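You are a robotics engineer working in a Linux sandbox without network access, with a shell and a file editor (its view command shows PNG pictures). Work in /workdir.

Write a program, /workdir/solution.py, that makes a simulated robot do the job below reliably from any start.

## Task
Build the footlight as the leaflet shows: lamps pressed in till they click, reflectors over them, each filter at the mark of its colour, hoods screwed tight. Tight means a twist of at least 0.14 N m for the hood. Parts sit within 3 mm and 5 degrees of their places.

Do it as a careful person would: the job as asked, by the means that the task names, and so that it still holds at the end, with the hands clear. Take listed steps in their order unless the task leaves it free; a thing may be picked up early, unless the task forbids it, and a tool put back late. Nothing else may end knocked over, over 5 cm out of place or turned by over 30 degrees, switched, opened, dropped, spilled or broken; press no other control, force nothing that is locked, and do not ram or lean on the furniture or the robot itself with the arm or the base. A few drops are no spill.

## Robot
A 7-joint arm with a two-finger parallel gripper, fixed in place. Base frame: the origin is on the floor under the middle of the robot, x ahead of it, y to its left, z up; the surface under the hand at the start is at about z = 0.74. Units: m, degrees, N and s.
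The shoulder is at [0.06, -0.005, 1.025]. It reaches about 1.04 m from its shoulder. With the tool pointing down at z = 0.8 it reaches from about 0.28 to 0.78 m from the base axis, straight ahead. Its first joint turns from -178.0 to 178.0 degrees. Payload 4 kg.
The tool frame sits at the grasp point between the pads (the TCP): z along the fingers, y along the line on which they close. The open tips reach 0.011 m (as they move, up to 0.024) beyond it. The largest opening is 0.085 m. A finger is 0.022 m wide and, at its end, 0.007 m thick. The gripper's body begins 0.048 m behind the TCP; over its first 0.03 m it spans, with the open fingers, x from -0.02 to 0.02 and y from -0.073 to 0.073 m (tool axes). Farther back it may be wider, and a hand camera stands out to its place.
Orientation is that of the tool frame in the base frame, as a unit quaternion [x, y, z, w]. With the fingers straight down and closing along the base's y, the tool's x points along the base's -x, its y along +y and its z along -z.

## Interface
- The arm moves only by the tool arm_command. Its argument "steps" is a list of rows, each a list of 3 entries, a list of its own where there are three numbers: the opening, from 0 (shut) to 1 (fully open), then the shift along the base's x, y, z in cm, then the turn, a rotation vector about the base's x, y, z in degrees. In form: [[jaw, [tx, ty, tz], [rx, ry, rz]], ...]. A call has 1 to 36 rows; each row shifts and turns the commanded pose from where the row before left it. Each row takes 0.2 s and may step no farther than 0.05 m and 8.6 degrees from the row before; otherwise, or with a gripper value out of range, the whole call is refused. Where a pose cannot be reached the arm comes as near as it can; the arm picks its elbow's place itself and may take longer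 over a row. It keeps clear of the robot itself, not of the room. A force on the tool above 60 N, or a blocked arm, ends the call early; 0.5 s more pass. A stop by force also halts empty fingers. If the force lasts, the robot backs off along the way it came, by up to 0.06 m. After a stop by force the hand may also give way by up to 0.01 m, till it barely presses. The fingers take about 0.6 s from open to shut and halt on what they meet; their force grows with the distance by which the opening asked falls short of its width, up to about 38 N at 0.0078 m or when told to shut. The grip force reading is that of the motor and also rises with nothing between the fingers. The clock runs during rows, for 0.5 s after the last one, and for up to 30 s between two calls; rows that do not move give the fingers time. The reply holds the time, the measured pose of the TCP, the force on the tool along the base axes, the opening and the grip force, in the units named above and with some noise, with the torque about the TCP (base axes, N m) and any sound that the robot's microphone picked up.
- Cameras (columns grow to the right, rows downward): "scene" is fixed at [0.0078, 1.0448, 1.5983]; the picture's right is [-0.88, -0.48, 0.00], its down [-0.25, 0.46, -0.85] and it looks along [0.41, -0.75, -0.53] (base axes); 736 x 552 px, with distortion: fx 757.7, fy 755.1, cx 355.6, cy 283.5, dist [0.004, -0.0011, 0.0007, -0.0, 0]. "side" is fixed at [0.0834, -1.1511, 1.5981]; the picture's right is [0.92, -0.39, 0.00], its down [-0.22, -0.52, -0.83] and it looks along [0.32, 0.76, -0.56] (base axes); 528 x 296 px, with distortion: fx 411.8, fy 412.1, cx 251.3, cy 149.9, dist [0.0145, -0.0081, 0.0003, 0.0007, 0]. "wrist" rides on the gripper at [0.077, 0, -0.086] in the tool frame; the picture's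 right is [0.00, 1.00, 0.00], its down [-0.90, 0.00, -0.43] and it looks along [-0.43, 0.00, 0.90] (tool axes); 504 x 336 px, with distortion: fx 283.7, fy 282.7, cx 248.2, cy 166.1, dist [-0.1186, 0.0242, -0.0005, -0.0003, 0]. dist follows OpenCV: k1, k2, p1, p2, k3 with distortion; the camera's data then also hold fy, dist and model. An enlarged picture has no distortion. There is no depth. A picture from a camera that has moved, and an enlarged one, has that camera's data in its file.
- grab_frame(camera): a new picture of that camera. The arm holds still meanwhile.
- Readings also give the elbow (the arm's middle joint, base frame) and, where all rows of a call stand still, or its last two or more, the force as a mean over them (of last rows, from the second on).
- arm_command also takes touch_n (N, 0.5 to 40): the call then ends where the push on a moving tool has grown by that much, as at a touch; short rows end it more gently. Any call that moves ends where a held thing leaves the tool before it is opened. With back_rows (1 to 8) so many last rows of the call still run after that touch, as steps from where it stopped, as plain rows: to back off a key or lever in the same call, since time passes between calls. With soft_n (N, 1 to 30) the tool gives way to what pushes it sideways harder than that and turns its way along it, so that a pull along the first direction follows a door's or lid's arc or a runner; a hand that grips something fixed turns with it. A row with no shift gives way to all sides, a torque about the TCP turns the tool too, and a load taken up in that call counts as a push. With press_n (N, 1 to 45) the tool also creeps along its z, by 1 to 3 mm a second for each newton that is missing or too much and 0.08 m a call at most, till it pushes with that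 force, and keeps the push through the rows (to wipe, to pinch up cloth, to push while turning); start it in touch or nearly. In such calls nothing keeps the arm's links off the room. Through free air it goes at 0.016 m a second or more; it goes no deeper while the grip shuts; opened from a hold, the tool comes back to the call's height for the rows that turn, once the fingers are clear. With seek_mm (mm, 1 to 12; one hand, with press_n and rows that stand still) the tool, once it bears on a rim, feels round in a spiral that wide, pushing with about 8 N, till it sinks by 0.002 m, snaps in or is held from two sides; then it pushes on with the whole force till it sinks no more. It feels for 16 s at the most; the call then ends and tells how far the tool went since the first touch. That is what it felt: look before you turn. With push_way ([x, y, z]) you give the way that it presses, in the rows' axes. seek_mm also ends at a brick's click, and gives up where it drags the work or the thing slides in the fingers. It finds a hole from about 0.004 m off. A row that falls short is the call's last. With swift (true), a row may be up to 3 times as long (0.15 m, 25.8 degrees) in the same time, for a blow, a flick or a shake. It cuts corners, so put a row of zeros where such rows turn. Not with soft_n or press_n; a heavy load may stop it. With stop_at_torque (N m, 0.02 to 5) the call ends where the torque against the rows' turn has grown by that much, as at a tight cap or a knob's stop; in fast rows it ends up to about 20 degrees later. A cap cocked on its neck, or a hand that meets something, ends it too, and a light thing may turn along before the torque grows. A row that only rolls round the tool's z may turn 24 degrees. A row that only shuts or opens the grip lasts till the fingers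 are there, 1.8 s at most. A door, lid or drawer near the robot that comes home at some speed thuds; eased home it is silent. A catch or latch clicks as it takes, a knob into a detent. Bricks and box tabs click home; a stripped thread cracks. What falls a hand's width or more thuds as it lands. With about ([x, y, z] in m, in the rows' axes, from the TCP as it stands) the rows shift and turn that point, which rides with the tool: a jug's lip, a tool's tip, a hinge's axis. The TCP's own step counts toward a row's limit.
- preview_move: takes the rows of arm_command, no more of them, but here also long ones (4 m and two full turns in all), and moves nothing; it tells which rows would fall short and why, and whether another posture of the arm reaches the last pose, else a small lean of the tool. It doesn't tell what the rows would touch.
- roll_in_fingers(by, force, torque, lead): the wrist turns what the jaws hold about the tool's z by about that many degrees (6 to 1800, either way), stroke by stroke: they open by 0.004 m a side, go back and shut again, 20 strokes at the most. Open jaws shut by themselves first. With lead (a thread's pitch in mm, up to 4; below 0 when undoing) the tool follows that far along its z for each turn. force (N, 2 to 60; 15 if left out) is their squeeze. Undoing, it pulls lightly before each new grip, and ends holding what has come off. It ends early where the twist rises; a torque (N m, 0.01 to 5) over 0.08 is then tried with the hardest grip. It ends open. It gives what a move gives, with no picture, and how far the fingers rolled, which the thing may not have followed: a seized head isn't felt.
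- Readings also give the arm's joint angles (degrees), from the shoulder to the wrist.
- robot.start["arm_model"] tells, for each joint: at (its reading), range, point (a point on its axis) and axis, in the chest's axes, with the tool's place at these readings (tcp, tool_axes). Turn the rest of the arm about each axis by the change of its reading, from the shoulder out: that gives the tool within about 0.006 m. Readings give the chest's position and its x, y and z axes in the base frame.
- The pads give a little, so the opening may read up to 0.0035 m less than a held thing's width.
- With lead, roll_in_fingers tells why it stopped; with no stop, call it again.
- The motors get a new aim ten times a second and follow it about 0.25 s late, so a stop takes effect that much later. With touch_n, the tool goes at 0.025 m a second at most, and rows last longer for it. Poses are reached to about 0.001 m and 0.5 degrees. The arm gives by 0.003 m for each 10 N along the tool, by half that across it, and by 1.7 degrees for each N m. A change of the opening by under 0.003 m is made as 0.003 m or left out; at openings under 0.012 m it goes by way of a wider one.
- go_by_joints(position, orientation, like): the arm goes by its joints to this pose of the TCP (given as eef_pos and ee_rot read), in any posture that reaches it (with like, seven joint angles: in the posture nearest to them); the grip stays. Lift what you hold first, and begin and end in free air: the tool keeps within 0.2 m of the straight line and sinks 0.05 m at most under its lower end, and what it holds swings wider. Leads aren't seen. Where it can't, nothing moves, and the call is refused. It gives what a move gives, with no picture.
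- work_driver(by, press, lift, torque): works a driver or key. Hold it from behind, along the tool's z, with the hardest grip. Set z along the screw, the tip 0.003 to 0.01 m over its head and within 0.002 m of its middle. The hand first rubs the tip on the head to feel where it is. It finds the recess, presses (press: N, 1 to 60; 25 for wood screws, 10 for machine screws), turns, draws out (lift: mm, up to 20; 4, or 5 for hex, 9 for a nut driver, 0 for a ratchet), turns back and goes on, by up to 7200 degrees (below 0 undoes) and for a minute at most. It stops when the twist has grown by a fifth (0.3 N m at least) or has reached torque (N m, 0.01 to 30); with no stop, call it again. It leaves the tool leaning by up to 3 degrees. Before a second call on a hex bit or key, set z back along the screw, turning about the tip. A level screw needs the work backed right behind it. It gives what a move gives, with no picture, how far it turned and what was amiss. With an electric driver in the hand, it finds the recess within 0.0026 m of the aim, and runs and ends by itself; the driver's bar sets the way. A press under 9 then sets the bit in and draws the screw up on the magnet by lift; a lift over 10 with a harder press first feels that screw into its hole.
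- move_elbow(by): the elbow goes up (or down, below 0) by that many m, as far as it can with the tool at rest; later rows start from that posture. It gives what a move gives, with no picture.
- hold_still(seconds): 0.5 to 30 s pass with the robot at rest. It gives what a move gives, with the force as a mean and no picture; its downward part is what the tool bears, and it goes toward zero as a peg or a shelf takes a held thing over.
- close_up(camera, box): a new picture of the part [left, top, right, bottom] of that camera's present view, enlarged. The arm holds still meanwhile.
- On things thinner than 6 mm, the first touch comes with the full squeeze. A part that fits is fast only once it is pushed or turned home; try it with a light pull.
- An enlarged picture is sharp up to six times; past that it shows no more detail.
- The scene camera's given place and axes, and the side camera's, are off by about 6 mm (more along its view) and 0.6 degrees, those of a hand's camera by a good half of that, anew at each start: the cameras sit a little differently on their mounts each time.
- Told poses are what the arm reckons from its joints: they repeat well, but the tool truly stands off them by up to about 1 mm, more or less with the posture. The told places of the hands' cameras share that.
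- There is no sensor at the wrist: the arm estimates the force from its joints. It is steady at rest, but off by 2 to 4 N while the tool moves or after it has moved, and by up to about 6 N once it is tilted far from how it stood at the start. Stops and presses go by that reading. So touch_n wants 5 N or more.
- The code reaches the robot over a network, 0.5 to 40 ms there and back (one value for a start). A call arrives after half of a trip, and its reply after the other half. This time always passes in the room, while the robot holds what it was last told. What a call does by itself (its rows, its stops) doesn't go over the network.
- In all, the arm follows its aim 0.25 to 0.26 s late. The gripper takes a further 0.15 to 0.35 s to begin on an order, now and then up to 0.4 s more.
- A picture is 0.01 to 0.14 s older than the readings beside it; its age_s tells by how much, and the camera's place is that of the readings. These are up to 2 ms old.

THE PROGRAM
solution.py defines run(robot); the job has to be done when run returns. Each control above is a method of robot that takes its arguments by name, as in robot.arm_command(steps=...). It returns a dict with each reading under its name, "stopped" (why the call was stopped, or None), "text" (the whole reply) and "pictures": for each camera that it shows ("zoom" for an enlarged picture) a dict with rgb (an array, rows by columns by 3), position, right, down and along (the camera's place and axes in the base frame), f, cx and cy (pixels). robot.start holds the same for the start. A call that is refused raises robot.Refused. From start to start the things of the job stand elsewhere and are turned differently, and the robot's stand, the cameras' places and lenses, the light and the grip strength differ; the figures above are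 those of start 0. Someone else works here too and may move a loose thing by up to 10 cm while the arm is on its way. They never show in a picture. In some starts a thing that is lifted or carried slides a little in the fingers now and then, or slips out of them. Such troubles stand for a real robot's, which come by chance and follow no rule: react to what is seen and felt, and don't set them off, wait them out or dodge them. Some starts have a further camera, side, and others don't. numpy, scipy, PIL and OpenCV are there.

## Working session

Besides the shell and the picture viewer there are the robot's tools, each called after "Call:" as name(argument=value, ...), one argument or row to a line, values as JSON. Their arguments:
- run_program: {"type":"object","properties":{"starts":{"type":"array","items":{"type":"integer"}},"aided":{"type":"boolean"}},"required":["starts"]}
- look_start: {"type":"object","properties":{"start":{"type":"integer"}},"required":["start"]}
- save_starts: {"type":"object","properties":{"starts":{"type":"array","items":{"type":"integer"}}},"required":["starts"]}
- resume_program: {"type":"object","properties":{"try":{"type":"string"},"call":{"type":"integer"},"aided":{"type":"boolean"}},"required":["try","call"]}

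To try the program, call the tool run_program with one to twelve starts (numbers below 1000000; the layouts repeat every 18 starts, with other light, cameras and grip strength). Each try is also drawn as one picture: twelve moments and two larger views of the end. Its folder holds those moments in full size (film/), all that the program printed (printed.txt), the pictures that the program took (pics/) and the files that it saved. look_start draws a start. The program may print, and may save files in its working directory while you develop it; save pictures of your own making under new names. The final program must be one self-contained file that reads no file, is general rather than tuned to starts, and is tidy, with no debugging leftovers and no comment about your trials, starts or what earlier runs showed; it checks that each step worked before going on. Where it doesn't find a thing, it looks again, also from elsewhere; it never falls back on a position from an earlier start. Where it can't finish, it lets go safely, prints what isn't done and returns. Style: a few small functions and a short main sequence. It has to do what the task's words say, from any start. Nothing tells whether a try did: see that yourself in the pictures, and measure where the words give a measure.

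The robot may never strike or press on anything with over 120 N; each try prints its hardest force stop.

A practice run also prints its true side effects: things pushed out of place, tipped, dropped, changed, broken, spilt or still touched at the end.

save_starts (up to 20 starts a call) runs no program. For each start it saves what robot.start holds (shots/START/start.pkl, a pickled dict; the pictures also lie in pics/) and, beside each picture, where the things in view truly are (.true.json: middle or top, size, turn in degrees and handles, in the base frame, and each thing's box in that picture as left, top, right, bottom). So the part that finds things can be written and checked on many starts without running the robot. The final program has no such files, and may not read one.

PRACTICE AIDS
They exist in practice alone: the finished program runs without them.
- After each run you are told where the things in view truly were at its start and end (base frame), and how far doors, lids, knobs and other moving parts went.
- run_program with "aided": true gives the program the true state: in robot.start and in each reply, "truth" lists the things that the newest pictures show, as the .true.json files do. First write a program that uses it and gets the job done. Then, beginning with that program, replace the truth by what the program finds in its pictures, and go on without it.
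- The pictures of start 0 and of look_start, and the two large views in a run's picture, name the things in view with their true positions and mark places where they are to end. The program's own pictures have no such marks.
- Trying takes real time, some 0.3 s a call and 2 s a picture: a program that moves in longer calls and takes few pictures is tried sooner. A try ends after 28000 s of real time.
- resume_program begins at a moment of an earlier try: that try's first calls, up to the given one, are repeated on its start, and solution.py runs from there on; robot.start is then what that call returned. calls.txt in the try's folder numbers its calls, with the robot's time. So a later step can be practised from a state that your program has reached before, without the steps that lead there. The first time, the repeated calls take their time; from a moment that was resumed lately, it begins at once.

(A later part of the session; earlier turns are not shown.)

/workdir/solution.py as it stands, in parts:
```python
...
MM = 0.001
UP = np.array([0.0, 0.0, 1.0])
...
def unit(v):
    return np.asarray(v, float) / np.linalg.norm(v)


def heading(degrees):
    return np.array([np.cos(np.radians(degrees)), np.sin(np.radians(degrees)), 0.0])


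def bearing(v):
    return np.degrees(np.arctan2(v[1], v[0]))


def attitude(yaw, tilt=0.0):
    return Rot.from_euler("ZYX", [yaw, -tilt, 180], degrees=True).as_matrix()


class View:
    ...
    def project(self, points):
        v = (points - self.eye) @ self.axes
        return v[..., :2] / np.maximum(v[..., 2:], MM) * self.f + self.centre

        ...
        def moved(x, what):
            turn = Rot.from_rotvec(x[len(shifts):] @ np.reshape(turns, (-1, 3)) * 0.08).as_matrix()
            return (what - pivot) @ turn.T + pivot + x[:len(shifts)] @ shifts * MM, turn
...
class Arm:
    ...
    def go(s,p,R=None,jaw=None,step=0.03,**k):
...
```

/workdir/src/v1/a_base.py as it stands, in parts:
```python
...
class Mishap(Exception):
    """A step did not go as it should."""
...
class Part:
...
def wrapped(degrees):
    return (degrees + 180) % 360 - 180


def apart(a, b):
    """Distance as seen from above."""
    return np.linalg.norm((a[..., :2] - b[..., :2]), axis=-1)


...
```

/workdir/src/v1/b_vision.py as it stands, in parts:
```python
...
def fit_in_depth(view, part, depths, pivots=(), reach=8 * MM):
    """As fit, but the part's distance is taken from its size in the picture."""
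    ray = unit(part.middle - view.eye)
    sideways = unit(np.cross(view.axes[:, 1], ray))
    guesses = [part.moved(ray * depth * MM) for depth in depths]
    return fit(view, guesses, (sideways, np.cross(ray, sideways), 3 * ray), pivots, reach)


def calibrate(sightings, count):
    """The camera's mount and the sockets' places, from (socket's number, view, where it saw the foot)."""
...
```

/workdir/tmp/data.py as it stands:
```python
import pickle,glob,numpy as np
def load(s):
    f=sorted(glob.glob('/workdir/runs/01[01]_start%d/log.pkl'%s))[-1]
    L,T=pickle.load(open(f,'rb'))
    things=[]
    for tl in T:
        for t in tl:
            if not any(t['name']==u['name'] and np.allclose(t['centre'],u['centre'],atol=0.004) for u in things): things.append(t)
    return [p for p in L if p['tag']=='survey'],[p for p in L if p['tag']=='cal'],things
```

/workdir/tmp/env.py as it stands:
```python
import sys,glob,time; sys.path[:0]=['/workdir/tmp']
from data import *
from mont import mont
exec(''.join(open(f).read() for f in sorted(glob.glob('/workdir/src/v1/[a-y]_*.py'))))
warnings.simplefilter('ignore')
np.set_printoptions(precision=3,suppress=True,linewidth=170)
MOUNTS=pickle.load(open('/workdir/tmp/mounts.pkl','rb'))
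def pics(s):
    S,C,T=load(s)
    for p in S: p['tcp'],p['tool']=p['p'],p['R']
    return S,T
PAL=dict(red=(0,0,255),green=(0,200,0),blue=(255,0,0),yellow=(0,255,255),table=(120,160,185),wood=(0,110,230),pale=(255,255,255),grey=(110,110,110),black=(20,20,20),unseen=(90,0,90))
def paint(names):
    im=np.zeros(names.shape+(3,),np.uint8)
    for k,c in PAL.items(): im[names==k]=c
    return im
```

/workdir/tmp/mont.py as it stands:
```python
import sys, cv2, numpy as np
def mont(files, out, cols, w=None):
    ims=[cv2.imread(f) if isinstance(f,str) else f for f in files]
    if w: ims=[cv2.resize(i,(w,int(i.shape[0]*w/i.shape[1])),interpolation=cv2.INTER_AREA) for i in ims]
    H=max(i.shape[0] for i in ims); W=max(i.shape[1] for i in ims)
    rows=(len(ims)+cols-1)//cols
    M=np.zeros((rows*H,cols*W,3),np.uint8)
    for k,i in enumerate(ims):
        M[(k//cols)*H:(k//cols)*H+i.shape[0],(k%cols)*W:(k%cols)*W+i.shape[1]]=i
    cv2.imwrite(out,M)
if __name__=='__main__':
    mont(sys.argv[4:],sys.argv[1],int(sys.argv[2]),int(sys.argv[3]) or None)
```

View /workdir/tmp/a.png

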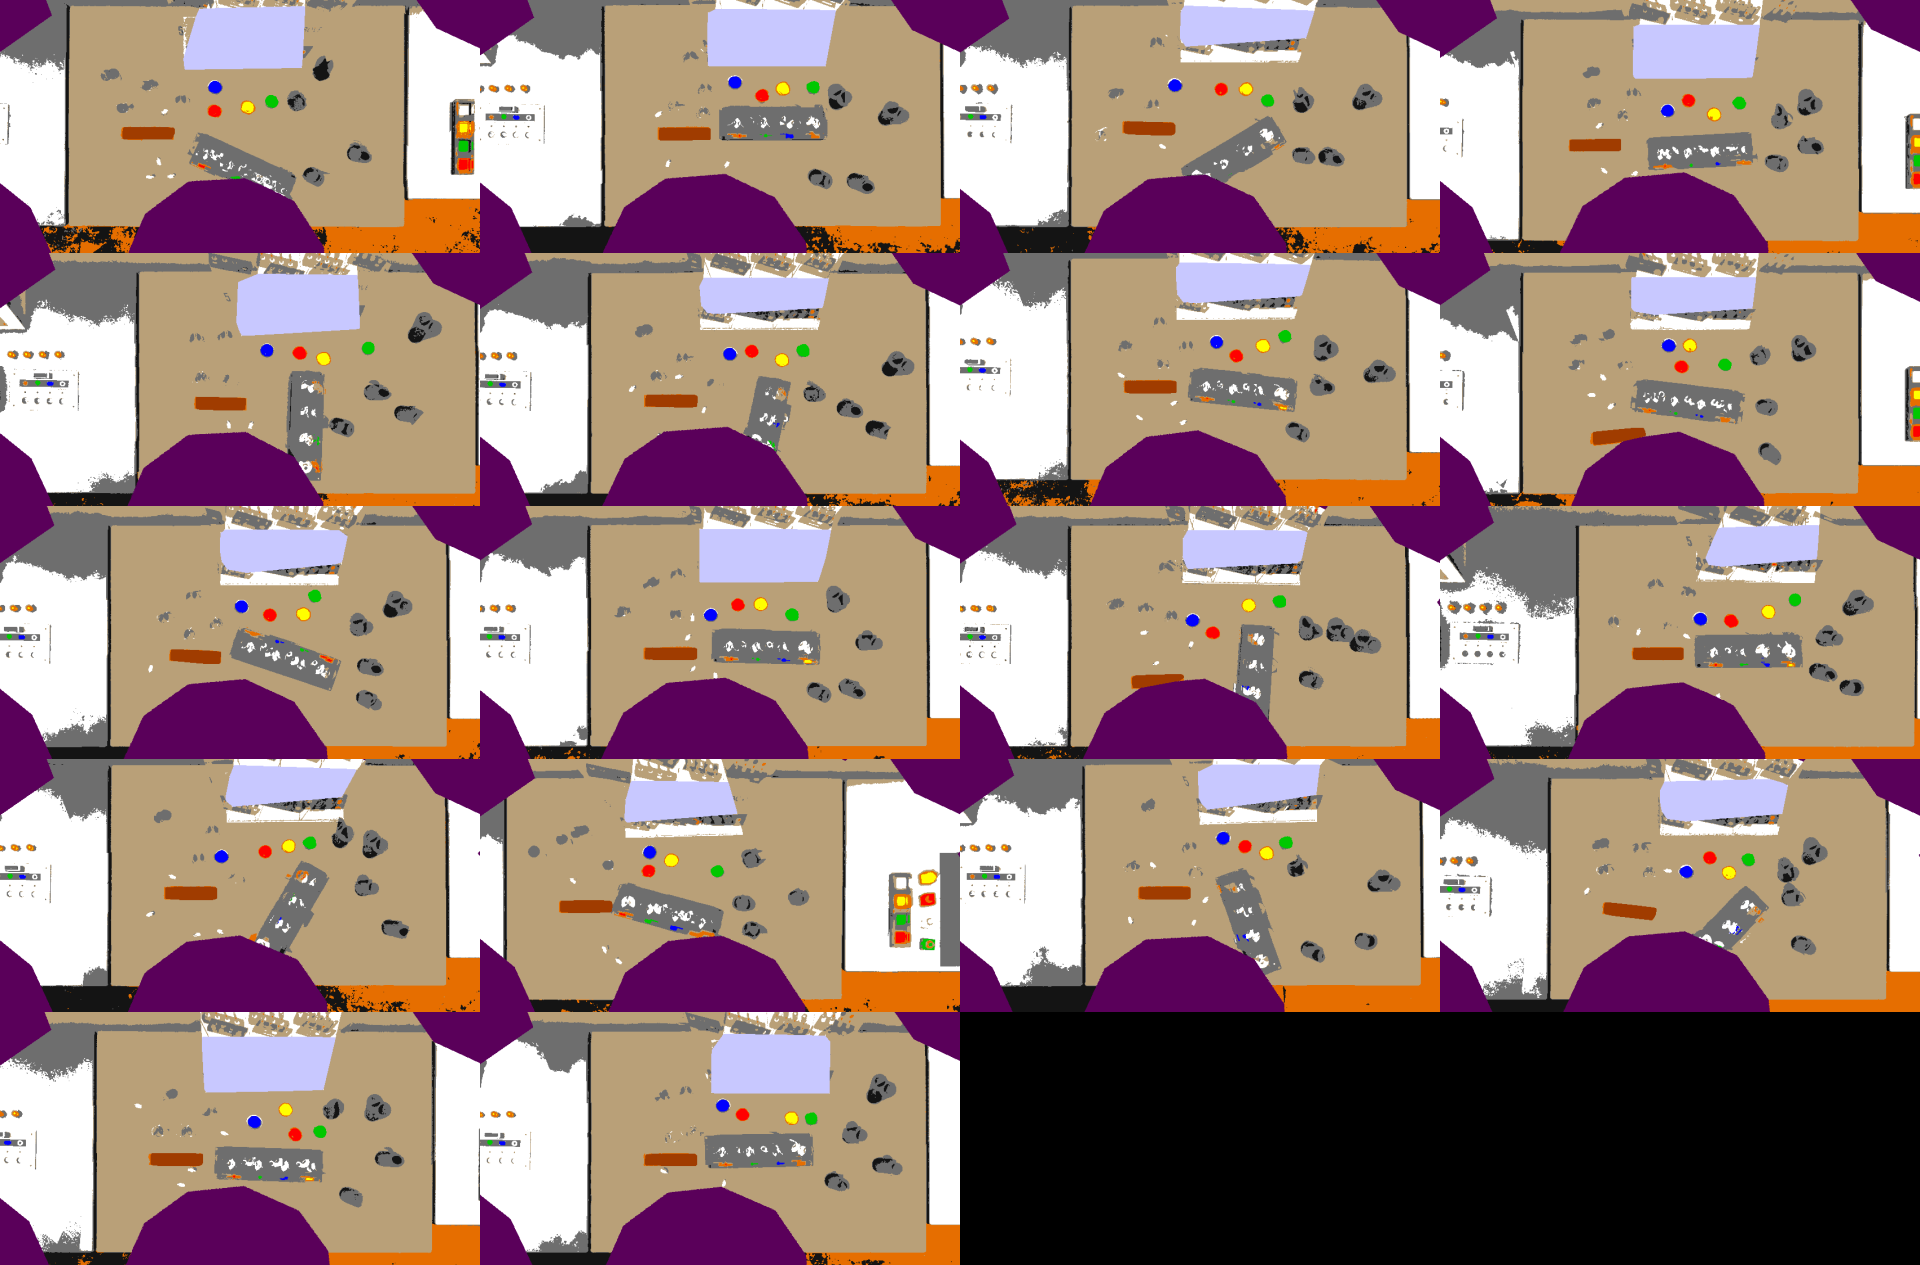

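```bash
cd /workdir && cat > src/v1/c_map.py <<'E'
# ---------------------------------------------------------------- mapping the table

CELL = 2 * MM
GRID = np.stack(np.meshgrid(np.arange(0.15, 1.05, CELL), np.arange(-0.9, 0.8, CELL), TABLE, indexing="ij"), -1)[:, :, 0]
FINGER_SHADOW = MM * np.array([(x, side * y, z) for x in (-13, 13) for side in (-1, 1)
                               for y, z in [(14, 27), (38, -20), (75, -55)]])
# Colours as multiples of the table's own colour.
COLOURS = {"red": (1.1, 0.36, 0.37), "green": (0.37, 0.9, 0.6), "blue": (0.34, 0.6, 1.3), "yellow": (1.27, 1.1, 0.35)}
TINTS = {**COLOURS, "table": (0.95, 0.95, 0.95), "wood": (1.1, 0.88, 0.7), "pale": (1.1, 1.2, 1.42),
         "grey": (0.52, 0.56, 0.66), "black": (0.22, 0.24, 0.26)}


def tint(colours):
    """The names of the nearest tints; hue counts for more than brightness."""
    misses = colours[..., None, :] - np.log(list(TINTS.values()), dtype=np.float32)
    misses -= 0.75 * misses.mean(-1, keepdims=True)
    names = np.array(list(TINTS))[(misses ** 2).sum(-1).argmin(-1)]
    return np.where(np.isnan(colours[..., 0]), "unseen", names)


def cell_of(point):
    return tuple(np.round((point - GRID[0, 0])[:2] / CELL).astype(int))


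def summits(image, least):
    """The cells where the image peaks above a value, the highest first."""
    cells = np.argwhere((image > least) & (image == ndimage.maximum_filter(image, 11)))
    return sorted(map(tuple, cells), key=lambda cell: -image[cell])


def main_patch(mask):
    """The convex hull of the mask's large patches."""
    patches, count = ndimage.label(ndimage.binary_opening(mask, iterations=2))
    sizes = np.bincount(patches.ravel())
    hull = np.zeros(mask.shape)
    if count:
        cells = np.argwhere((patches > 0).T & (sizes > sizes[1:].max() / 8)[patches.T])
        cv2.fillConvexPoly(hull, cv2.convexHull(cells.astype(np.int32)), 1)
    return hull > 0


class Survey:
    """The table from above. A thing's top is sharp where the views are laid together at its height."""

    def __init__(self, pictures, mount):
        self.views = [View(picture, mount) for picture in pictures]
        for view in self.views:
            fingers = view.project(view.picture["tcp"] + FINGER_SHADOW @ view.picture["tool"].T)
            cv2.fillConvexPoly(view.log, cv2.convexHull(fingers.astype(np.int32)), [np.nan] * 3)
        self.white = np.float32(0)
        central = (abs(GRID[..., 0] - 0.55) < 0.2) & (abs(GRID[..., 1] + 0.1) < 0.4)
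        self.white = np.nanmedian(self.fused(0)[central], axis=0)
        self.ground = tint(self.fused(0.005))
        self.table = ndimage.binary_erosion(main_patch(self.ground == "table"), iterations=7)

    def layers(self, height):
        return np.array([cv2.remap(view.log, view.project(GRID + height * UP), None, cv2.INTER_LINEAR,
                                   borderValue=[np.nan] * 3) - self.white for view in self.views])

    def fused(self, height):
        """The median of the views that show each cell."""
        layers = np.sort(self.layers(height), axis=0)
        last = np.maximum(np.isfinite(layers).sum(0, keepdims=True) - 1, 0)
        return (np.take_along_axis(layers, last // 2, 0) + np.take_along_axis(layers, (last + 1) // 2, 0))[0] / 2

    def rings(self, height, radii, within):
        """Yields the places of circles at a height, with the tints inside and around them."""
        ways = []
        for layer in self.layers(height):
            dx, dy = np.gradient(cv2.GaussianBlur(layer, (5, 5), 0.8), axis=(0, 1))
            ways.append(((dx + 1j * dy) ** 2).sum(-1) / ((dx ** 2 + dy ** 2).sum(-1) + 0.03 ** 2))
        ways = np.nan_to_num(np.nanmean(ways, axis=0))
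        dx, dy = np.mgrid[-16:17, -16:17] * CELL / MM
        weights = sum(np.exp(-0.35 * (np.hypot(dx, dy) - radius) ** 2) for radius in radii)
        kernel = weights / weights.sum() * np.exp(2j * np.arctan2(dy, dx))
        scores = cv2.filter2D(ways.real, -1, kernel.real) + cv2.filter2D(ways.imag, -1, kernel.imag)
        colours = self.fused(height)
        for cell in summits(scores * within, 0.55):
            away = apart(GRID, GRID[cell]) / MM
            inside, around = (np.nanmedian(colours[band], axis=0) for band in (away < 15, abs(away - 29) < 3))
            yield GRID[cell], str(tint(inside)), str(tint(around))

    def sockets(self):
        """The housing's four sockets, each with the colour of its mark; none unless all are found."""
        found = [at for at, inside, around in self.rings(BOSS - TABLE, [22], self.table) if around == "grey"]
        marks = tint(self.fused(DECK - TABLE))
        for first, last in itertools.permutations(found, 2):
            row = np.linspace(first, last, 4)
            if abs(apart(first, last) - 3 * PITCH) < 15 * MM and cdist(row, found).min(1).max() < 8 * MM:
                colours = [str(marks[cell_of(at + 42 * MM * unit(np.cross(UP, last - first)))]) for at in row]
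                if set(colours) == set(COLOURS):
                    return [Part("socket", at + (BOSS - TABLE) * UP, colour=name) for at, name in zip(row, colours)]
        return []

    def upright_parts(self, within):
        """The hoods, filters and reflectors that stand on the table."""
        parts = []
        for kind, height, radii, insides in [("hood", 0.06, [17.8, 27], ["black"]), ("filter", 0.012, [21.7], COLOURS),
                                             ("reflector", 0.039, [19, 22], ["grey"])]:
            for at, inside, _ in self.rings(height, radii, within):
                if inside in insides and all(apart(at, part.foot) > 0.04 for part in parts):
                    parts.append(Part(kind, at, colour=inside if kind == "filter" else ""))
        return parts

    def lamps(self, height, within):
        """The places of small bright spots at a height."""
        bright = np.fmax(self.fused(height)[..., 2], 0)
        spots = cv2.GaussianBlur(bright, (0, 0), 2) - cv2.GaussianBlur(bright, (0, 0), 7)
        return [GRID[cell] + 8 * MM * UP for cell in summits(spots * within, 0.15)]


class Bench:
    """What is on the table: the loose parts, the bare places, and the fixed things in the hand's way."""

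    def __init__(self, survey, sockets):
        centre, along = (sockets[0].foot + sockets[-1].foot) / 2, unit(sockets[-1].foot - sockets[0].foot)
        housing = (abs((GRID - centre) @ along) < 0.18) & (abs((GRID - centre) @ np.cross(UP, along)) < 0.055)
        room = survey.table & ~housing
        leaflet = main_patch((survey.ground == "pale") & room)
        rack = main_patch((survey.ground == "wood") & room)
        room &= ~leaflet
        self.parts = survey.upright_parts(room)
        for part in self.parts:
            room &= apart(GRID, part.foot) > part.radius + 4 * MM
        self.parts += [Part("lamp", at) for at in survey.lamps(0.033, room & rack)]
        self.parts += [Part("lamp", at - 15 * MM * X, X) for at in survey.lamps(0.01, room & ~rack)]
        self.bare = ndimage.distance_transform_edt(room & (survey.ground == "table")) * CELL
        tops = np.select([leaflet, housing, rack], [TABLE + 0.28, DECK, TABLE + 0.016])
        self.fixed = np.array([(*GRID[i, j, :2], 4 * MM, tops[i, j]) for i, j in np.argwhere(tops[::3, ::3]) * 3])


E
cat > src/v1/d_arm.py <<'E'
# ---------------------------------------------------------------- the arm

CAMERA = np.array([0.077, 0, -0.086])
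CRUISE = TABLE + 0.18
STILL = [[0, 0, 0], [0, 0, 0]]


def tip_reach(gap):
    """How far the finger tips stand out beyond the TCP."""
    return np.interp(gap / MM, [16, 44, 56, 70, 85], [24, 21.5, 19, 15.7, 11]) * MM


def hand_points(gap):
    """Points on the fingers, the gripper and the camera, in the tool frame."""
    pad, tip = gap / 2 / MM, tip_reach(gap) / MM
    boxes = [((-11, 11), (pad, pad + 8), (tip - 18, tip)), ((-11, 11), (pad, pad + 18), (tip - 37, tip - 20)),
             ((-15, 15), (pad, pad + 31), (tip - 62, tip - 44)), ((-20, 20), (0, 73), (-78, -48)),
             ((-58, 38), (0, 38), (-120, -70)), ((64, 90), (0, 15), (-111, -85)), ((-45, 72), (0, 46), (-200, -125))]
    points = np.array([point for box in boxes for point in itertools.product(*(np.linspace(*span, 3) for span in box))])
    return np.vstack([points, points * [1, -1, 1]]) * MM


def raised(pose, by):
    return pose + [0, 0, by, 0, 0]


def polar(pose):
    """A pose as radius, azimuth, height, yaw from the radius, and tilt."""
    return np.array([np.hypot(*pose[:2]), bearing(pose), pose[2], wrapped(pose[3] - bearing(pose)), pose[4]])


def route(start, goal):
    """Poses from over the start to over the goal, round the base and inside the leaflet's distance."""
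    ends = np.maximum([polar(start), polar(goal)], [0, -360, CRUISE, -360, -360])
    near = np.minimum(ends, [0.66, 360, 2, 360, 360])
    middle = near.mean(0) * [1, 1, 1, 1, max(0, 1 - abs(near[1, 3] - near[0, 3]) / 90)]
    corners = [ends[0], *np.linspace(near[0], middle, 3), *np.linspace(middle, near[1], 3)[1:], ends[1]]
    return [np.array([*heading(azimuth)[:2] * r, z, azimuth + yaw, tilt]) for r, azimuth, z, yaw, tilt in corners]


def viewing(point, yaw, tilt, distance):
    """The pose from which the camera sees the point just past the finger tips."""
    return np.array([*point - attitude(yaw, tilt) @ (CAMERA + distance * np.array([-0.28, 0, 0.96])), yaw, tilt])


class Arm:
    def __init__(self, robot):
        self.robot, self.reading = robot, robot.start
        self.camera = robot.start["pictures"]["wrist"]
        self.shoulder = np.add(robot.start["chest position"], robot.start["arm_model"]["point"][1])
        self.mount = np.zeros(6)
        self.opening = robot.start["finger_gap"]

    @property
    def tcp(self):
        return np.array(self.reading["eef_pos"], float)

    @property
    def tool(self):
        return Rotation.from_quat(self.reading["ee_rot"]).as_matrix()

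    @property
    def pose(self):
        yaw = bearing(self.tool[:, 1]) + 90
        return np.array([*self.tcp, yaw, np.degrees(np.arcsin(self.tool[2, 0]))])

    @property
    def gap(self):
        return self.reading["finger_gap"]

    def stretch(self, pose):
        """How far the wrist is from the shoulder."""
        return np.linalg.norm(pose[:3] - 0.31 * attitude(*pose[3:])[:, 2] - self.shoulder)

    def rows(self, poses, stride):
        """Rows that lead from the present pose through the poses."""
        rows, at, tool = [], self.tcp, self.tool
        for pose in poses:
            turn = Rotation.from_matrix(attitude(*pose[3:]) @ tool.T).as_rotvec(degrees=True)
            count = int(np.ceil(max(np.linalg.norm(pose[:3] - at), np.linalg.norm(turn) / 200) / stride))
            rows += [[((pose[:3] - at) * 100 / count).tolist(), (turn / count).tolist()] for _ in range(count)]
            at, tool = pose[:3], attitude(*pose[3:])
        return rows

    def command(self, rows, **options):
        self.reading = self.robot.arm_command(steps=[[min(self.opening / 0.085, 1), *row] for row in rows], **options)
        return self.reading

    def can_reach(self, pose):
        rows = self.rows([*route(self.pose, pose), pose], stride=0.5)
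        return "would fall short" not in self.robot.preview_move(steps=[[1, *row] for row in rows])

    def move(self, *poses):
        """Go through free air."""
        rows = self.rows(poses, stride=0.04)
        for first in range(0, len(rows), 36):
            if self.command(rows[first:first + 36])["stopped"]:
                raise Mishap(self.reading["stopped"])
        if np.linalg.norm(self.tcp - poses[-1][:3]) > 8 * MM:
            raise Mishap("the arm fell short")

    def settle(self, pose):
        for _ in range(3):
            if np.linalg.norm(self.tcp - pose[:3]) > 0.4 * MM:
                self.move(pose)

    def rise(self):
        if self.tcp[2] < CRUISE - 0.01:
            self.move(raised(self.pose, CRUISE - self.tcp[2]))

    def travel(self, pose):
        """Go up, across, and down to the pose."""
        self.rise()
        self.move(*route(self.pose, pose))
        if self.tcp[2] > pose[2] + 2 * MM:
            self.move(pose)

    def lower(self, pose):
        """Go gently till the pose or a touch; returns the height that is left."""
        self.command(self.rows([pose], stride=5 * MM), touch_n=6)
        return self.tcp[2] - pose[2]

    def press(self, force, seconds, **options):
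        return self.command([STILL] * round(seconds / 0.2), press_n=force, push_way=[0, 0, -1], **options)

    def grip(self, opening):
        self.opening = opening
        self.command([STILL])

    def unwind(self):
        """Take up a plain posture over the table, with the camera facing outwards."""
        azimuth = bearing(self.tcp)
        self.reading = self.robot.go_by_joints(position=(heading(azimuth) * 0.42 + (TABLE + 0.34) * UP).tolist(),
                                               orientation=Rotation.from_matrix(attitude(azimuth, 0)).as_quat().tolist(),
                                               like=[azimuth, 10, 0, 95, 0, 75, 0])

    def picture(self, box):
        picture = self.robot.close_up(camera="wrist", box=[int(edge) for edge in box])["pictures"]["zoom"]
        return {**picture, "tcp": self.tcp, "tool": self.tool}

    def overview(self):
        return self.picture([0, 0, *self.camera["rgb"].shape[1::-1]])

    def look(self, part, margin=12 * MM):
        """An enlarged view of the part."""
        eye = self.tcp + self.tool @ CAMERA
        along = self.tool @ [-0.43, 0, 0.9]
        axes = np.column_stack([self.tool[:, 1], np.cross(along, self.tool[:, 1]), along])
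        seen = (part.middle - eye) @ axes - self.mount[:3]
        centre = seen[:2] / seen[2] * self.camera["f"] + [self.camera["cx"], self.camera["cy"]]
        half = np.array([1.5, 1]) * (max(part.radius, part.length / 2) + margin) / seen[2] * self.camera["f"]
        size = self.camera["rgb"].shape[1::-1]
        return View(self.picture([*np.maximum(centre - half, 0), *np.minimum(centre + half, size)]), self.mount)


E
cat > src/v1/e_job.py <<'E'
# ---------------------------------------------------------------- the job

STEPS = ["lamp", "reflector", "filter", "hood"]
# Heights in mm: of the finger tips over a standing part's foot, and of its foot over the boss when it is put on.
GRIP_HEIGHT = {"lamp": 12, "reflector": 15, "filter": 2.5, "hood": 37}
SEAT_HEIGHT = {"lamp": 3.7, "reflector": 0, "filter": 34.5, "hood": -1}
SURE = {"socket": 0.5, "lamp": 0.35, "reflector": 0.45, "filter": 0.45, "hood": 0.45}
SLACK = 14 * MM
YAWS = range(-135, 136, 15)


def lying(part):
    return abs(part.axis[2]) < 0.5


def column(part):
    """The upright cylinder that holds the part: x, y, radius and top."""
    if lying(part):
        return *part.middle[:2], np.hypot(part.radius, part.length / 2), part.middle[2] + part.radius
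    return *part.middle[:2], part.radius, part.middle[2] + part.length / 2


def grasp(part, yaw, tilt):
    """The pose in which the fingers, shut on the part, end at the right height."""
    if lying(part):
        tips = part.foot + part.axis * part.length * 0.63 - (part.radius - 1.5 * MM) * UP
    else:
        tips = part.foot + GRIP_HEIGHT[part.kind] * MM * UP
    lowest = tips - heading(yaw) * 11 * MM * (1 - tilt / 45)
    return np.array([*lowest - attitude(yaw, tilt) @ [-11 * MM, 0, tip_reach(2 * part.radius)], yaw, tilt])


def setting(held, foot, yaw):
    """The pose in which the held part (given in the tool frame) stands upright on a place."""
    tilt = np.degrees(np.arctan2(held.axis[0], -held.axis[2]))
    return np.array([*foot - attitude(yaw, tilt) @ held.foot, yaw, tilt])


class Job:
    def __init__(self, robot):
        self.arm = Arm(robot)
        self.sockets, self.stacks, self.bench = [], {}, None
        self.held = self.pick_pose = None
        self.rounds = 0

    # Looking

    def look_round(self):
        """Pictures of the whole table, each time from somewhat other places."""
        self.rounds += 1
        self.arm.rise()
        self.arm.grip(4 * MM)
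        self.arm.unwind()
        pictures, rows = [], [(0.4, 0), (0.5, 20), (0.62, 35)]
        for azimuth in np.array([-48, -20, 8, 36]) + wrapped(self.rounds * 137) / 25:
            for radius, tilt in rows:
                self.arm.move(np.array([*heading(azimuth)[:2] * radius, TABLE + 0.34, azimuth, tilt]))
                pictures.append(self.arm.overview())
            rows.reverse()
        return pictures

    def find_housing(self):
        """Find the sockets, and measure them from two sides, which also shows how the camera sits."""
        pictures = self.look_round()
        sockets = Survey(pictures, self.arm.mount).sockets()
        if not sockets:
            raise Mishap("the housing is not to be seen")
        sightings = []
        looks = [(1, 0, 0.3)] + [(n, -80, 0.2) for n in range(4)] + [(n, 80, 0.2) for n in reversed(range(4))]
        for number, yaw, distance in looks:
            socket = sockets[number]
            self.arm.travel(viewing(socket.foot, bearing(socket.foot) + yaw, -8, distance))
            view = self.arm.look(socket)
            seen = fit_in_depth(view, socket, range(-16, 17, 4), reach=12 * MM)
            if seen.score < SURE["socket"]:
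                raise Mishap("a socket is not clearly seen")
            sightings.append((number, view, seen.foot))
        self.arm.mount, feet = calibrate(sightings, len(sockets))
        self.sockets = [replace(socket, foot=foot) for socket, foot in zip(sockets, feet)]
        self.stacks = {socket: [socket] for socket in self.sockets}
        self.bench = Bench(Survey(pictures, self.arm.mount), self.sockets)

    def confirm(self, part, reach=6 * MM):
        """The part as it is seen now; it has to be about where it was."""
        seen = fit(self.arm.look(part), [part], pivots=[UP] if lying(part) else [], reach=reach)
        if seen.score < SURE[part.kind]:
            raise Mishap(f"the {part.kind} is not where it was")
        return seen

    def inspect(self, part):
        """Find from above which way a lying part points."""
        azimuth = bearing(part.middle)
        self.arm.travel(self.choose([viewing(part.middle, azimuth, tilt, 0.26) for tilt in (0, 20, 40)], 0))
        guesses = [replace(part, foot=part.middle - heading(way) * part.length / 2, axis=heading(way))
                   for way in range(0, 360, 10)]
        seen = fit(self.arm.look(part, 16 * MM), guesses, pivots=[UP])
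        if seen.score < SURE[part.kind]:
            raise Mishap(f"the {part.kind} is not where it was")
        return seen

    def check_held(self):
        """Measure how the held part sits in the fingers."""
        arm = self.arm
        part = self.held.moved(arm.tcp, arm.tool)
        seen = fit_in_depth(arm.look(part), part, [-6, -3, 0, 3, 6], pivots=[arm.tool[:, 1]])
        seen = seen.moved(-arm.tcp).moved(0, arm.tool.T)
        if seen.score > SURE[part.kind] and part.kind != "lamp":
            self.held = seen

    # Planning

    def ranked(self, poses, opening, socket=None):
        """Those poses that the arm should reach and in which the hand touches nothing, the best first."""
        things = self.bench.parts if self.bench else []
        things = things + [part for other, stack in self.stacks.items() if other is not socket for part in stack]
        columns = np.vstack([self.bench.fixed, *map(column, things)])
        hand, costs = hand_points(opening), []
        for pose in poses:
            stretches = [self.arm.stretch(at) for at in (pose, raised(pose, max(0, CRUISE - pose[2])))]
            if 0.3 < min(stretches) and max(stretches) < 0.72 and abs(polar(pose)[3]) < 140:
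                points = pose[:3] + hand @ attitude(*pose[3:]).T
                near = columns[apart(columns, pose) < 0.25]
                room = np.maximum(cdist(points[:, :2], near[:, :2]) - near[:, 2], points[:, 2:] - near[:, 3])
                room = room.min(initial=14 * MM)
                strain = max(0, max(stretches) - 0.68) + max(0, 0.38 - min(stretches))
                if room > 1.5 * MM:
                    costs.append((0.4 * abs(pose[4]) + 0.05 * abs(polar(pose)[3]) + (0.3 * strain - 3 * room) / MM, pose))
        return [pose for _, pose in sorted(costs, key=lambda entry: entry[0])]

    def choose(self, poses, opening, socket=None):
        for pose in self.ranked(poses, opening, socket)[:12]:
            if self.arm.can_reach(pose):
                return pose
        raise Mishap("there is no room for the hand")

    # Handling

    def pick(self, part, attitudes):
        """Take the part from the table, looking again on the way down."""
        arm, width = self.arm, 2 * part.radius
        pose = self.choose([grasp(part, *choice) for choice in attitudes], width + SLACK)
        skew = pose[3] - bearing(part.axis)
        over = column(part)[3] - (pose[2] - 0.026) + 0.01
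        arm.rise()
        arm.grip(width + SLACK)
        arm.travel(raised(pose, over))
        for _ in range(2):
            part = self.confirm(part)
            pose = grasp(part, bearing(part.axis) + skew if lying(part) else pose[3], pose[4])
            arm.settle(np.array([*pose[:2], arm.tcp[2], *pose[3:]]))
            if arm.lower(pose) > 2 * MM:
                raise Mishap(f"the fingers met something beside the {part.kind}")
        arm.settle(pose)
        arm.grip(0)
        self.held, self.pick_pose = part.moved(-arm.tcp).moved(0, arm.tool.T), arm.pose
        self.held.foot[1] = self.held.axis[1] = 0
        arm.rise()
        if abs(arm.gap - width) > 3 * MM:
            raise Mishap(f"the {part.kind} is not in the fingers")

    def let_go(self):
        part = self.held.moved(self.arm.tcp, self.arm.tool)
        self.arm.grip(2 * part.radius + SLACK)
        self.held = None
        return part

    def put_aside(self):
        """Put the held part on a bare place; a lamp so that it can be taken up for its socket."""
        spots = GRID[::10, ::10][self.bench.bare[::10, ::10] > 0.05]
        spots = spots[abs(np.hypot(spots[:, 0], spots[:, 1]) - 0.53) < 0.1]
        opening = 2 * self.held.radius + SLACK
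        for spot in sorted(spots, key=lambda spot: apart(spot, self.arm.tcp)):
            poses = [np.array([*spot[:2], self.pick_pose[2], bearing(spot) + yaw, self.pick_pose[4]]) for yaw in YAWS]
            for pose in self.ranked(poses, opening + 0.04):
                part = self.held.moved(pose[:3], attitude(*pose[3:]))
                again = grasp(part, bearing(-part.axis), 45) if lying(part) else pose
                if self.arm.stretch(again) > 0.38 and self.ranked([again], opening + 0.04) and self.arm.can_reach(pose):
                    self.arm.travel(raised(pose, 0.02))
                    self.arm.lower(raised(pose, -0.5 * MM))
                    return self.let_go()
        raise Mishap("there is no bare place on the table")

    def fetch(self, kind, colour):
        """Take up a part of this kind, held so that it can be set upright."""
        fitting = [part for part in self.bench.parts if part.kind == kind and part.colour in ("", colour)]
        if not fitting:
            raise Mishap(f"no {kind} is to be seen")
        part = min(fitting, key=lambda part: np.hypot(*part.foot[:2]))
        self.bench.parts.remove(part)
        if not lying(part):
            return self.pick(part, [(bearing(part.foot) + yaw, tilt) for yaw in YAWS for tilt in (0, 15, 30, 45)])
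        part = self.inspect(part)
        pose = grasp(part, bearing(-part.axis), 45)
        if not (self.ranked([pose], 2 * part.radius + SLACK + 8 * MM) and self.arm.can_reach(pose)):
            self.pick(part, [(bearing(part.axis) + turn, tilt) for turn in (0, 180) for tilt in (0, 15, 30, 45)])
            part = self.inspect(self.put_aside())
        self.pick(part, [(bearing(-part.axis), 45)])

    def put_on(self, socket):
        """Set the held part on the socket's stack and let go."""
        arm, kind, stack = self.arm, self.held.kind, self.stacks[socket]
        seat = socket.foot + SEAT_HEIGHT[kind] * MM * UP
        entry = column(stack[-1])[3] - seat[2] + 4 * MM
        poses = [setting(self.held, seat, bearing(seat) + yaw) for yaw in YAWS]
        pose = self.choose(poses, 2 * self.held.radius + SLACK, socket)
        yaw, back = pose[3], 0.0 if pose[4] < -20 else 0.05
        arm.travel(raised(setting(self.held, seat - heading(yaw) * back, yaw), entry + 0.02))
        self.check_held()
        below = stack[0] if kind in ("lamp", "reflector") else stack[-1]
        fit_in_depth(arm.look(below), below, [0], reach=4 * MM)
        pose = setting(self.held, seat, yaw)
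        arm.move(raised(pose, entry + 0.01), raised(pose, entry))
        arm.settle(raised(pose, entry))
        if arm.lower(raised(pose, -1.5 * MM)) > 3.5 * MM:
            arm.press(9, 1.2, seek_mm=5)
        if arm.tcp[2] - pose[2] > 2.5 * MM:
            raise Mishap(f"the {kind} does not go in")
        self.let_go()
        arm.move(raised(arm.pose, 0.045))
        part = Part(kind, seat)
        fit_in_depth(arm.look(part), part, [0], reach=4 * MM)
        stack.append(part)

    def over(self, part, socket, opening):
        """The pose, straight down, with the finger tips at the part's top."""
        top = part.foot + (part.length + tip_reach(opening)) * UP
        return self.choose([np.array([*top, bearing(top) + yaw, 0]) for yaw in YAWS], opening, socket)

    def press_home(self, socket):
        """Press the lamp with the shut fingers, harder and harder, till it clicks."""
        arm, lamp = self.arm, self.stacks[socket][-1]
        pose = self.over(lamp, socket, 0)
        arm.grip(0)
        arm.travel(raised(pose, 0.01))
        arm.settle(raised(pose, 0.01))
        if "heard" not in arm.reading and arm.lower(raised(pose, -4 * MM)) < 1 * MM:
            raise Mishap("the lamp is not in its socket")
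        for force in (15, 25, 35, 45):
            if "heard" not in arm.reading:
                arm.press(force, 1.6)
        arm.move(raised(pose, 0.03))

    def screw(self, socket):
        """Screw the hood down till it is tight."""
        arm, hood = self.arm, self.stacks[socket][-1]
        opening = 2 * hood.radius + SLACK
        pose = grasp(hood, self.over(hood, socket, opening)[3], 0)
        arm.travel(raised(pose, 0.035))
        arm.settle(raised(pose, 0.035))
        if arm.lower(pose) > 2 * MM:
            raise Mishap("the fingers met something beside the hood")
        arm.settle(pose)
        for _ in range(3):
            arm.reading = arm.robot.roll_in_fingers(by=1200, force=15, torque=0.3, lead=2.5)
            if arm.reading["stopped"]:
                break
        arm.grip(opening)
        arm.move(raised(arm.pose, 0.045))
        fit_in_depth(arm.look(hood), hood, [0, 3, 6], reach=4 * MM)

    def recover(self):
        """After a mishap: free the hand, and look at the whole table anew."""
        arm = self.arm
        if self.held and arm.gap > 8 * MM:
            arm.rise()
            self.put_aside()
        self.held = None
        if self.sockets:
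            self.bench = Bench(Survey(self.look_round(), arm.mount), self.sockets)

    def persist(self, step, *arguments, tries=5):
        for attempt in range(tries):
            try:
                if attempt:
                    self.recover()
                return step(*arguments)
            except Mishap as mishap:
                print("Mishap:", mishap)
        raise Mishap("too many mishaps")

    def add(self, kind, socket):
        self.fetch(kind, socket.colour)
        self.put_on(socket)


def run(robot):
    warnings.simplefilter("ignore", RuntimeWarning)
    job = Job(robot)
    try:
        job.persist(job.find_housing)
        for kind in STEPS:
            for socket in job.sockets:
                job.persist(job.add, kind, socket)
                if kind == "lamp":
                    job.persist(job.press_home, socket)
                if kind == "hood":
                    job.persist(job.screw, socket)
    except Mishap as mishap:
        print("Not finished:", mishap)
    job.arm.rise()
E
cat > src/v1/z_dev.py <<'E'


# ======== development logging only
import pickle as _pk, time as _tm, traceback as _tb, builtins as _bi
np.set_printoptions(precision=1, suppress=True, linewidth=200)
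_T = open("trace.txt", "w"); _LOG = []; _S = {"n": 0, "depth": 0, "where": []}
def _say(*a): _bi.print(*a, file=_T, flush=True)
def print(*a):
    _bi.print("#%d" % _S["n"], *a); _say("!!!", *a)
_SKIP = ('t','eef_pos','ee_rot','force','moment','finger_gap','grasp_force','stopped','text','pictures','truth','joint angles','elbow','chest position','chest axes',"joints allow a turn about the tool's z of",'every row is in reach')
class _Robot:
    def __init__(s, r): s._r = r; s.start = r.start; s.Refused = r.Refused
    def __getattr__(s, name):
        def call(**k):
            _S["n"] += 1
            l = getattr(s._r, name)(**k)
            if name == "close_up": return l
            opt = {a: b for a, b in k.items() if a not in ("steps", "position", "orientation", "like", "push_way")}
            rest = {a: b for a, b in l.items() if a not in _SKIP}
            if name == "preview_move":
                if rest: _say("  #%d preview" % _S["n"], rest)
            else:
                _say("  #%d" % _S["n"], name[:4], len(k.get("steps", [])), opt or "", "t%.0f" % l["t"], np.array(l["eef_pos"]) * 1000, "F", np.array(l.get("force", 0)), "gap %.1f" % (l["finger_gap"] * 1000), "q", [int(j) for j in l["joint angles"]], l["stopped"] or "", rest or "")
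            return l
        return call
def _keep(pic):
    if "id" not in pic:
        pic["id"] = len(_LOG); q = dict(pic); q["jpg"] = cv2.imencode(".jpg", q.pop("rgb"), [1, 96, cv2.IMWRITE_JPEG_SAMPLING_FACTOR, cv2.IMWRITE_JPEG_SAMPLING_FACTOR_444])[1]
        q["fits"] = []; q["where"] = "/".join(_S["where"]); q["n"] = _S["n"]; _LOG.append(q)
    return _LOG[pic["id"]]
_fit = fit
def fit(view, guesses, *a, **k):
    r = _fit(view, guesses, *a, **k); q = _keep(view.picture); g = guesses[len(guesses) // 2]
    q["mount"] = _S["job"].arm.mount; q["fits"].append((r.kind, r.foot, r.axis, r.score)); q["guess"] = (g.kind, g.foot, g.axis)
    _say("    fit[%d]" % q["id"], q["where"], r.kind, "%.2f" % r.score, r.foot * 1000, "d", (r.middle - g.middle) * 1000, "dtool", view.picture["tool"].T @ (r.middle - g.middle) * 1000, "turn %.1f" % np.degrees(np.arccos(min(1, r.axis @ g.axis))))
    return r
def _wrap(cls, name):
    f = getattr(cls, name)
    def g(s, *a, **k):
        _S["where"].append(name)
        if name not in ("confirm", "check_held", "choose"): _say("==", name, *[x if isinstance(x, str) else "%s %s %s" % (x.kind, x.colour, x.foot * 1000) for x in a if isinstance(x, (str, Part))])
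        try:
            r = f(s, *a, **k)
            if name == "look_round":
                for p in r: _keep(p)["mount"] = s.arm.mount
            if name == "choose": _say("    chose psi %.0f tilt %.0f stretch %.2f" % (*polar(r)[3:], s.arm.stretch(r)))
            if name in ("find_housing", "recover") and s.bench:
                _say("    mount", s.arm.mount * [1e3, 1e3, 1e3, 573, 573, 573], [(p.colour, p.foot * 1000) for p in s.sockets]); _say("    parts", *["%s%s%s%s" % (p.colour[:1], p.kind, "_" * lying(p), (p.middle * 1000).astype(int)[:2]) for p in s.bench.parts])
            return r
        finally: _S["where"].pop()
    setattr(cls, name, g)
for _n in "look_round find_housing confirm inspect check_held choose pick put_aside fetch put_on press_home screw recover".split():
    if hasattr(Job, _n): _wrap(Job, _n)
_init = Job.__init__
def _i(s, r): _init(s, r); _S["job"] = s
Job.__init__ = _i
_run = run
def run(robot):
    t = _tm.time()
    try: _run(_Robot(robot))
    except Exception:
        _say(_tb.format_exc()); _bi.print(_tb.format_exc()[-600:])
    _pk.dump(_LOG, open("log.pkl", "wb")); _bi.print("real %.0f s, cpu %.0f s" % (_tm.time() - t, _tm.process_time()))
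E
cat > build.sh <<'E'
#!/bin/sh
# ./build.sh dev -> with logging ; ./build.sh -> final
cd /workdir; if [ "$1" = dev ]; then cat src/v1/[a-z]_*.py > solution.py; else cat src/v1/[a-y]_*.py > solution.py; fi; python3 -m py_compile solution.py && rm -rf __pycache__
E
chmod +x build.sh; ./build.sh dev
python3 -c "
import pickle,numpy as np
s=pickle.load(open('shots/3/start.pkl','rb')); print(s['arm_model']['point'][:2],s['chest position'],s['joint angles'],s['eef_pos']); w=s['pictures']['wrist']; print({k:v for k,v in w.items() if k!='rgb'},w['rgb'].shape)"
cat > tmp/m4.py <<'E'
from env import *
for s in map(int,sys.argv[1:]):
    S,T=pics(s); t=time.time(); h=[t for t in T if 'housing' in t['name']][0]
    so=[Part('socket',np.array(h['centre'])+heading(h['yaw'])*k) for k in (-.128,.128)]
    b=Bench(Survey(S,MOUNTS[s]),so); bad=[]
    for p in b.parts:
        d=[np.linalg.norm(p.middle[:2]-t['centre'][:2]) for t in T]; k=np.argmin(d)
        if not(d[k]<.008 and (p.colour+' '+p.kind).strip()==T[k]['name']): bad.append('%s(%.2f,%.2f)'%(p.kind,*p.middle[:2]))
    print(s,'%.1fs'%(time.time()-t),''.join(p.kind[0] for p in b.parts),bad[:5],len(b.fixed))
E
cd tmp; python3 m4.py $(seq 18 35)
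```

```text
[[0.06, 0.0, -0.1284], [0.0558, -0.0033, 0.0]] [0.0001, -0.0, 1.0249] [-51.8, 17.1, 0.7, 92.3, -0.4, 70.6, -127.3] [0.3184, -0.3318, 1.0134]
{'position': array([ 0.2405, -0.3313,  1.0996]), 'right': array([-7.0e-04,  1.0e+00,  2.3e-03]), 'down': array([ 9.023e-01, -4.000e-04,  4.311e-01]), 'along': array([ 0.4311,  0.0024, -0.9023]), 'f': 283.7, 'cx': 248.2, 'cy': 166.1, 'fy': 282.7, 'dist': array([-0.1186,  0.0242, -0.0005, -0.0003,  0.    ]), 'model': 'radial', 'age_s': 0.041} (336, 504, 3)
18 4.0s hhhhffffrrrrllll ['hood(0.79,-0.34)'] 3745
19 4.1s hhhhffffrrrrlll ['hood(0.63,-0.64)'] 4020
20 4.1s hhhhffffrrrrlll ['hood(0.69,-0.62)'] 3842
21 4.0s hhhhffffrrrrllll ['hood(0.67,-0.50)'] 3691
22 4.0s hhhhffffrrrrlll ['hood(0.76,-0.67)'] 3961
23 3.7s hhhhffffrrrrlll ['hood(0.64,-0.65)'] 3568
24 4.0s hhhhffffrrrrllll ['hood(0.61,-0.66)'] 3956
25 4.1s hhhhffffrrrrlllll ['hood(0.69,-0.47)', 'lamp(1.00,-0.32)'] 4072
26 3.8s hhhhffffrrrrll ['hood(0.68,-0.59)'] 4146
27 4.0s hhhhffffrrrrllll ['hood(0.56,-0.56)'] 4184
28 3.9s hhhhffffrrrrllll ['hood(0.56,-0.61)'] 3780
29 3.8s hhhhffffrrrrlll ['hood(0.69,-0.65)'] 3415
30 3.8s hhhhffffrrrrlllll ['hood(0.72,-0.51)', 'lamp(0.97,-0.43)'] 3525
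31 3.7s hhhhffffrrrrllllll ['hood(0.69,-0.16)', 'lamp(0.45,0.12)', 'lamp(1.02,0.18)'] 3851
32 4.0s hhhhffffrrrrllll ['hood(0.60,-0.67)'] 3742
33 4.1s hhhhffffrrrrllll ['hood(0.70,-0.51)'] 3762
34 4.0s hhhhffffrrrrllllll ['hood(0.69,-0.52)', 'lamp(0.99,-0.39)', 'lamp(0.86,0.07)'] 4245
35 3.9s hhhhffffrrrrlll ['hood(0.75,-0.60)', 'lamp(1.03,-0.47)'] 3923
```

Call:
run_program(
  starts=[36],
)

```text
start 36: the program ran to its end; ended at 69 s after 59 calls; force stops 0; side effects: none; picture: runs/013_start36/film.png
truly, at the start (base frame, m): footlight housing middle [0.448, -0.061, 0.768], turned -115.0 degrees; reflector middle [0.657, 0.344, 0.76], turned 107.0 degrees; red filter middle [0.652, 0.041, 0.75], turned 114.0 degrees; reflector middle [0.685, 0.152, 0.76], turned -77.0 degrees; green filter middle [0.686, -0.162, 0.75], turned -70.0 degrees; reflector middle [0.768, 0.394, 0.76], turned 27.0 degrees; blue filter middle [0.736, 0.039, 0.75], turned -80.0 degrees; reflector middle [0.733, 0.266, 0.76], turned 59.0 degrees; yellow filter middle [0.665, -0.075, 0.75], turned -41.0 degrees; lamp middle [0.42, 0.265, 0.748], turned 90.0 degrees; hood middle [0.427, -0.306, 0.77], turned -136.0 degrees; lamp middle [0.423, 0.19, 0.748], turned 107.0 degrees; hood middle [0.504, -0.46, 0.77], turned 55.0 degrees; lamp middle [0.474, 0.235, 0.748], turned -162.0 degrees; hood middle [0.683, -0.249, 0.77], turned -129.0 degrees; lamp middle [0.649, 0.217, 0.748], turned -48.0 degrees
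truly, at the end (base frame, m): footlight housing middle [0.448, -0.061, 0.768], turned -115.0 degrees; reflector middle [0.657, 0.344, 0.76], turned 107.0 degrees; red filter middle [0.652, 0.041, 0.75], turned 114.0 degrees; reflector middle [0.685, 0.152, 0.76], turned -77.0 degrees; green filter middle [0.686, -0.162, 0.75], turned -70.0 degrees; reflector middle [0.768, 0.394, 0.76], turned 27.0 degrees; blue filter middle [0.736, 0.039, 0.75], turned -80.0 degrees; reflector middle [0.733, 0.266, 0.76], turned 59.0 degrees; yellow filter middle [0.665, -0.075, 0.75], turned -41.0 degrees; lamp middle [0.42, 0.265, 0.748], turned 90.0 degrees; hood middle [0.427, -0.306, 0.77], turned -136.0 degrees; lamp middle [0.423, 0.19, 0.748], turned 107.0 degrees; hood middle [0.504, -0.46, 0.77], turned 55.0 degrees; lamp middle [0.474, 0.235, 0.748], turned -162.0 degrees; hood middle [0.683, -0.249, 0.77], turned -129.0 degrees; lamp middle [0.649, 0.217, 0.748], turned -48.0 degrees
tion.py", line 770, in persist
    return step(*arguments)
  File "solution.py", line 842, in g
    _say("    mount", s.arm.mount * [1e3, 1e3, 1e3, 573, 573, 573], [(p.colour, p.foot * 1000) for p in s.sockets]); _say("    parts", *["%s%s%s%s" % (p.colour[:1], p.kind, "_" * lying(p), (p.middle * 1000).astype(int)[:2]) for p in s.bench.parts])
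                                                                                                                                                                             ~~~~^~~~~~~~~~
TypeError: can't multiply sequence by non-int of type 'numpy.bool'

real 59 s, cpu 14 s
```

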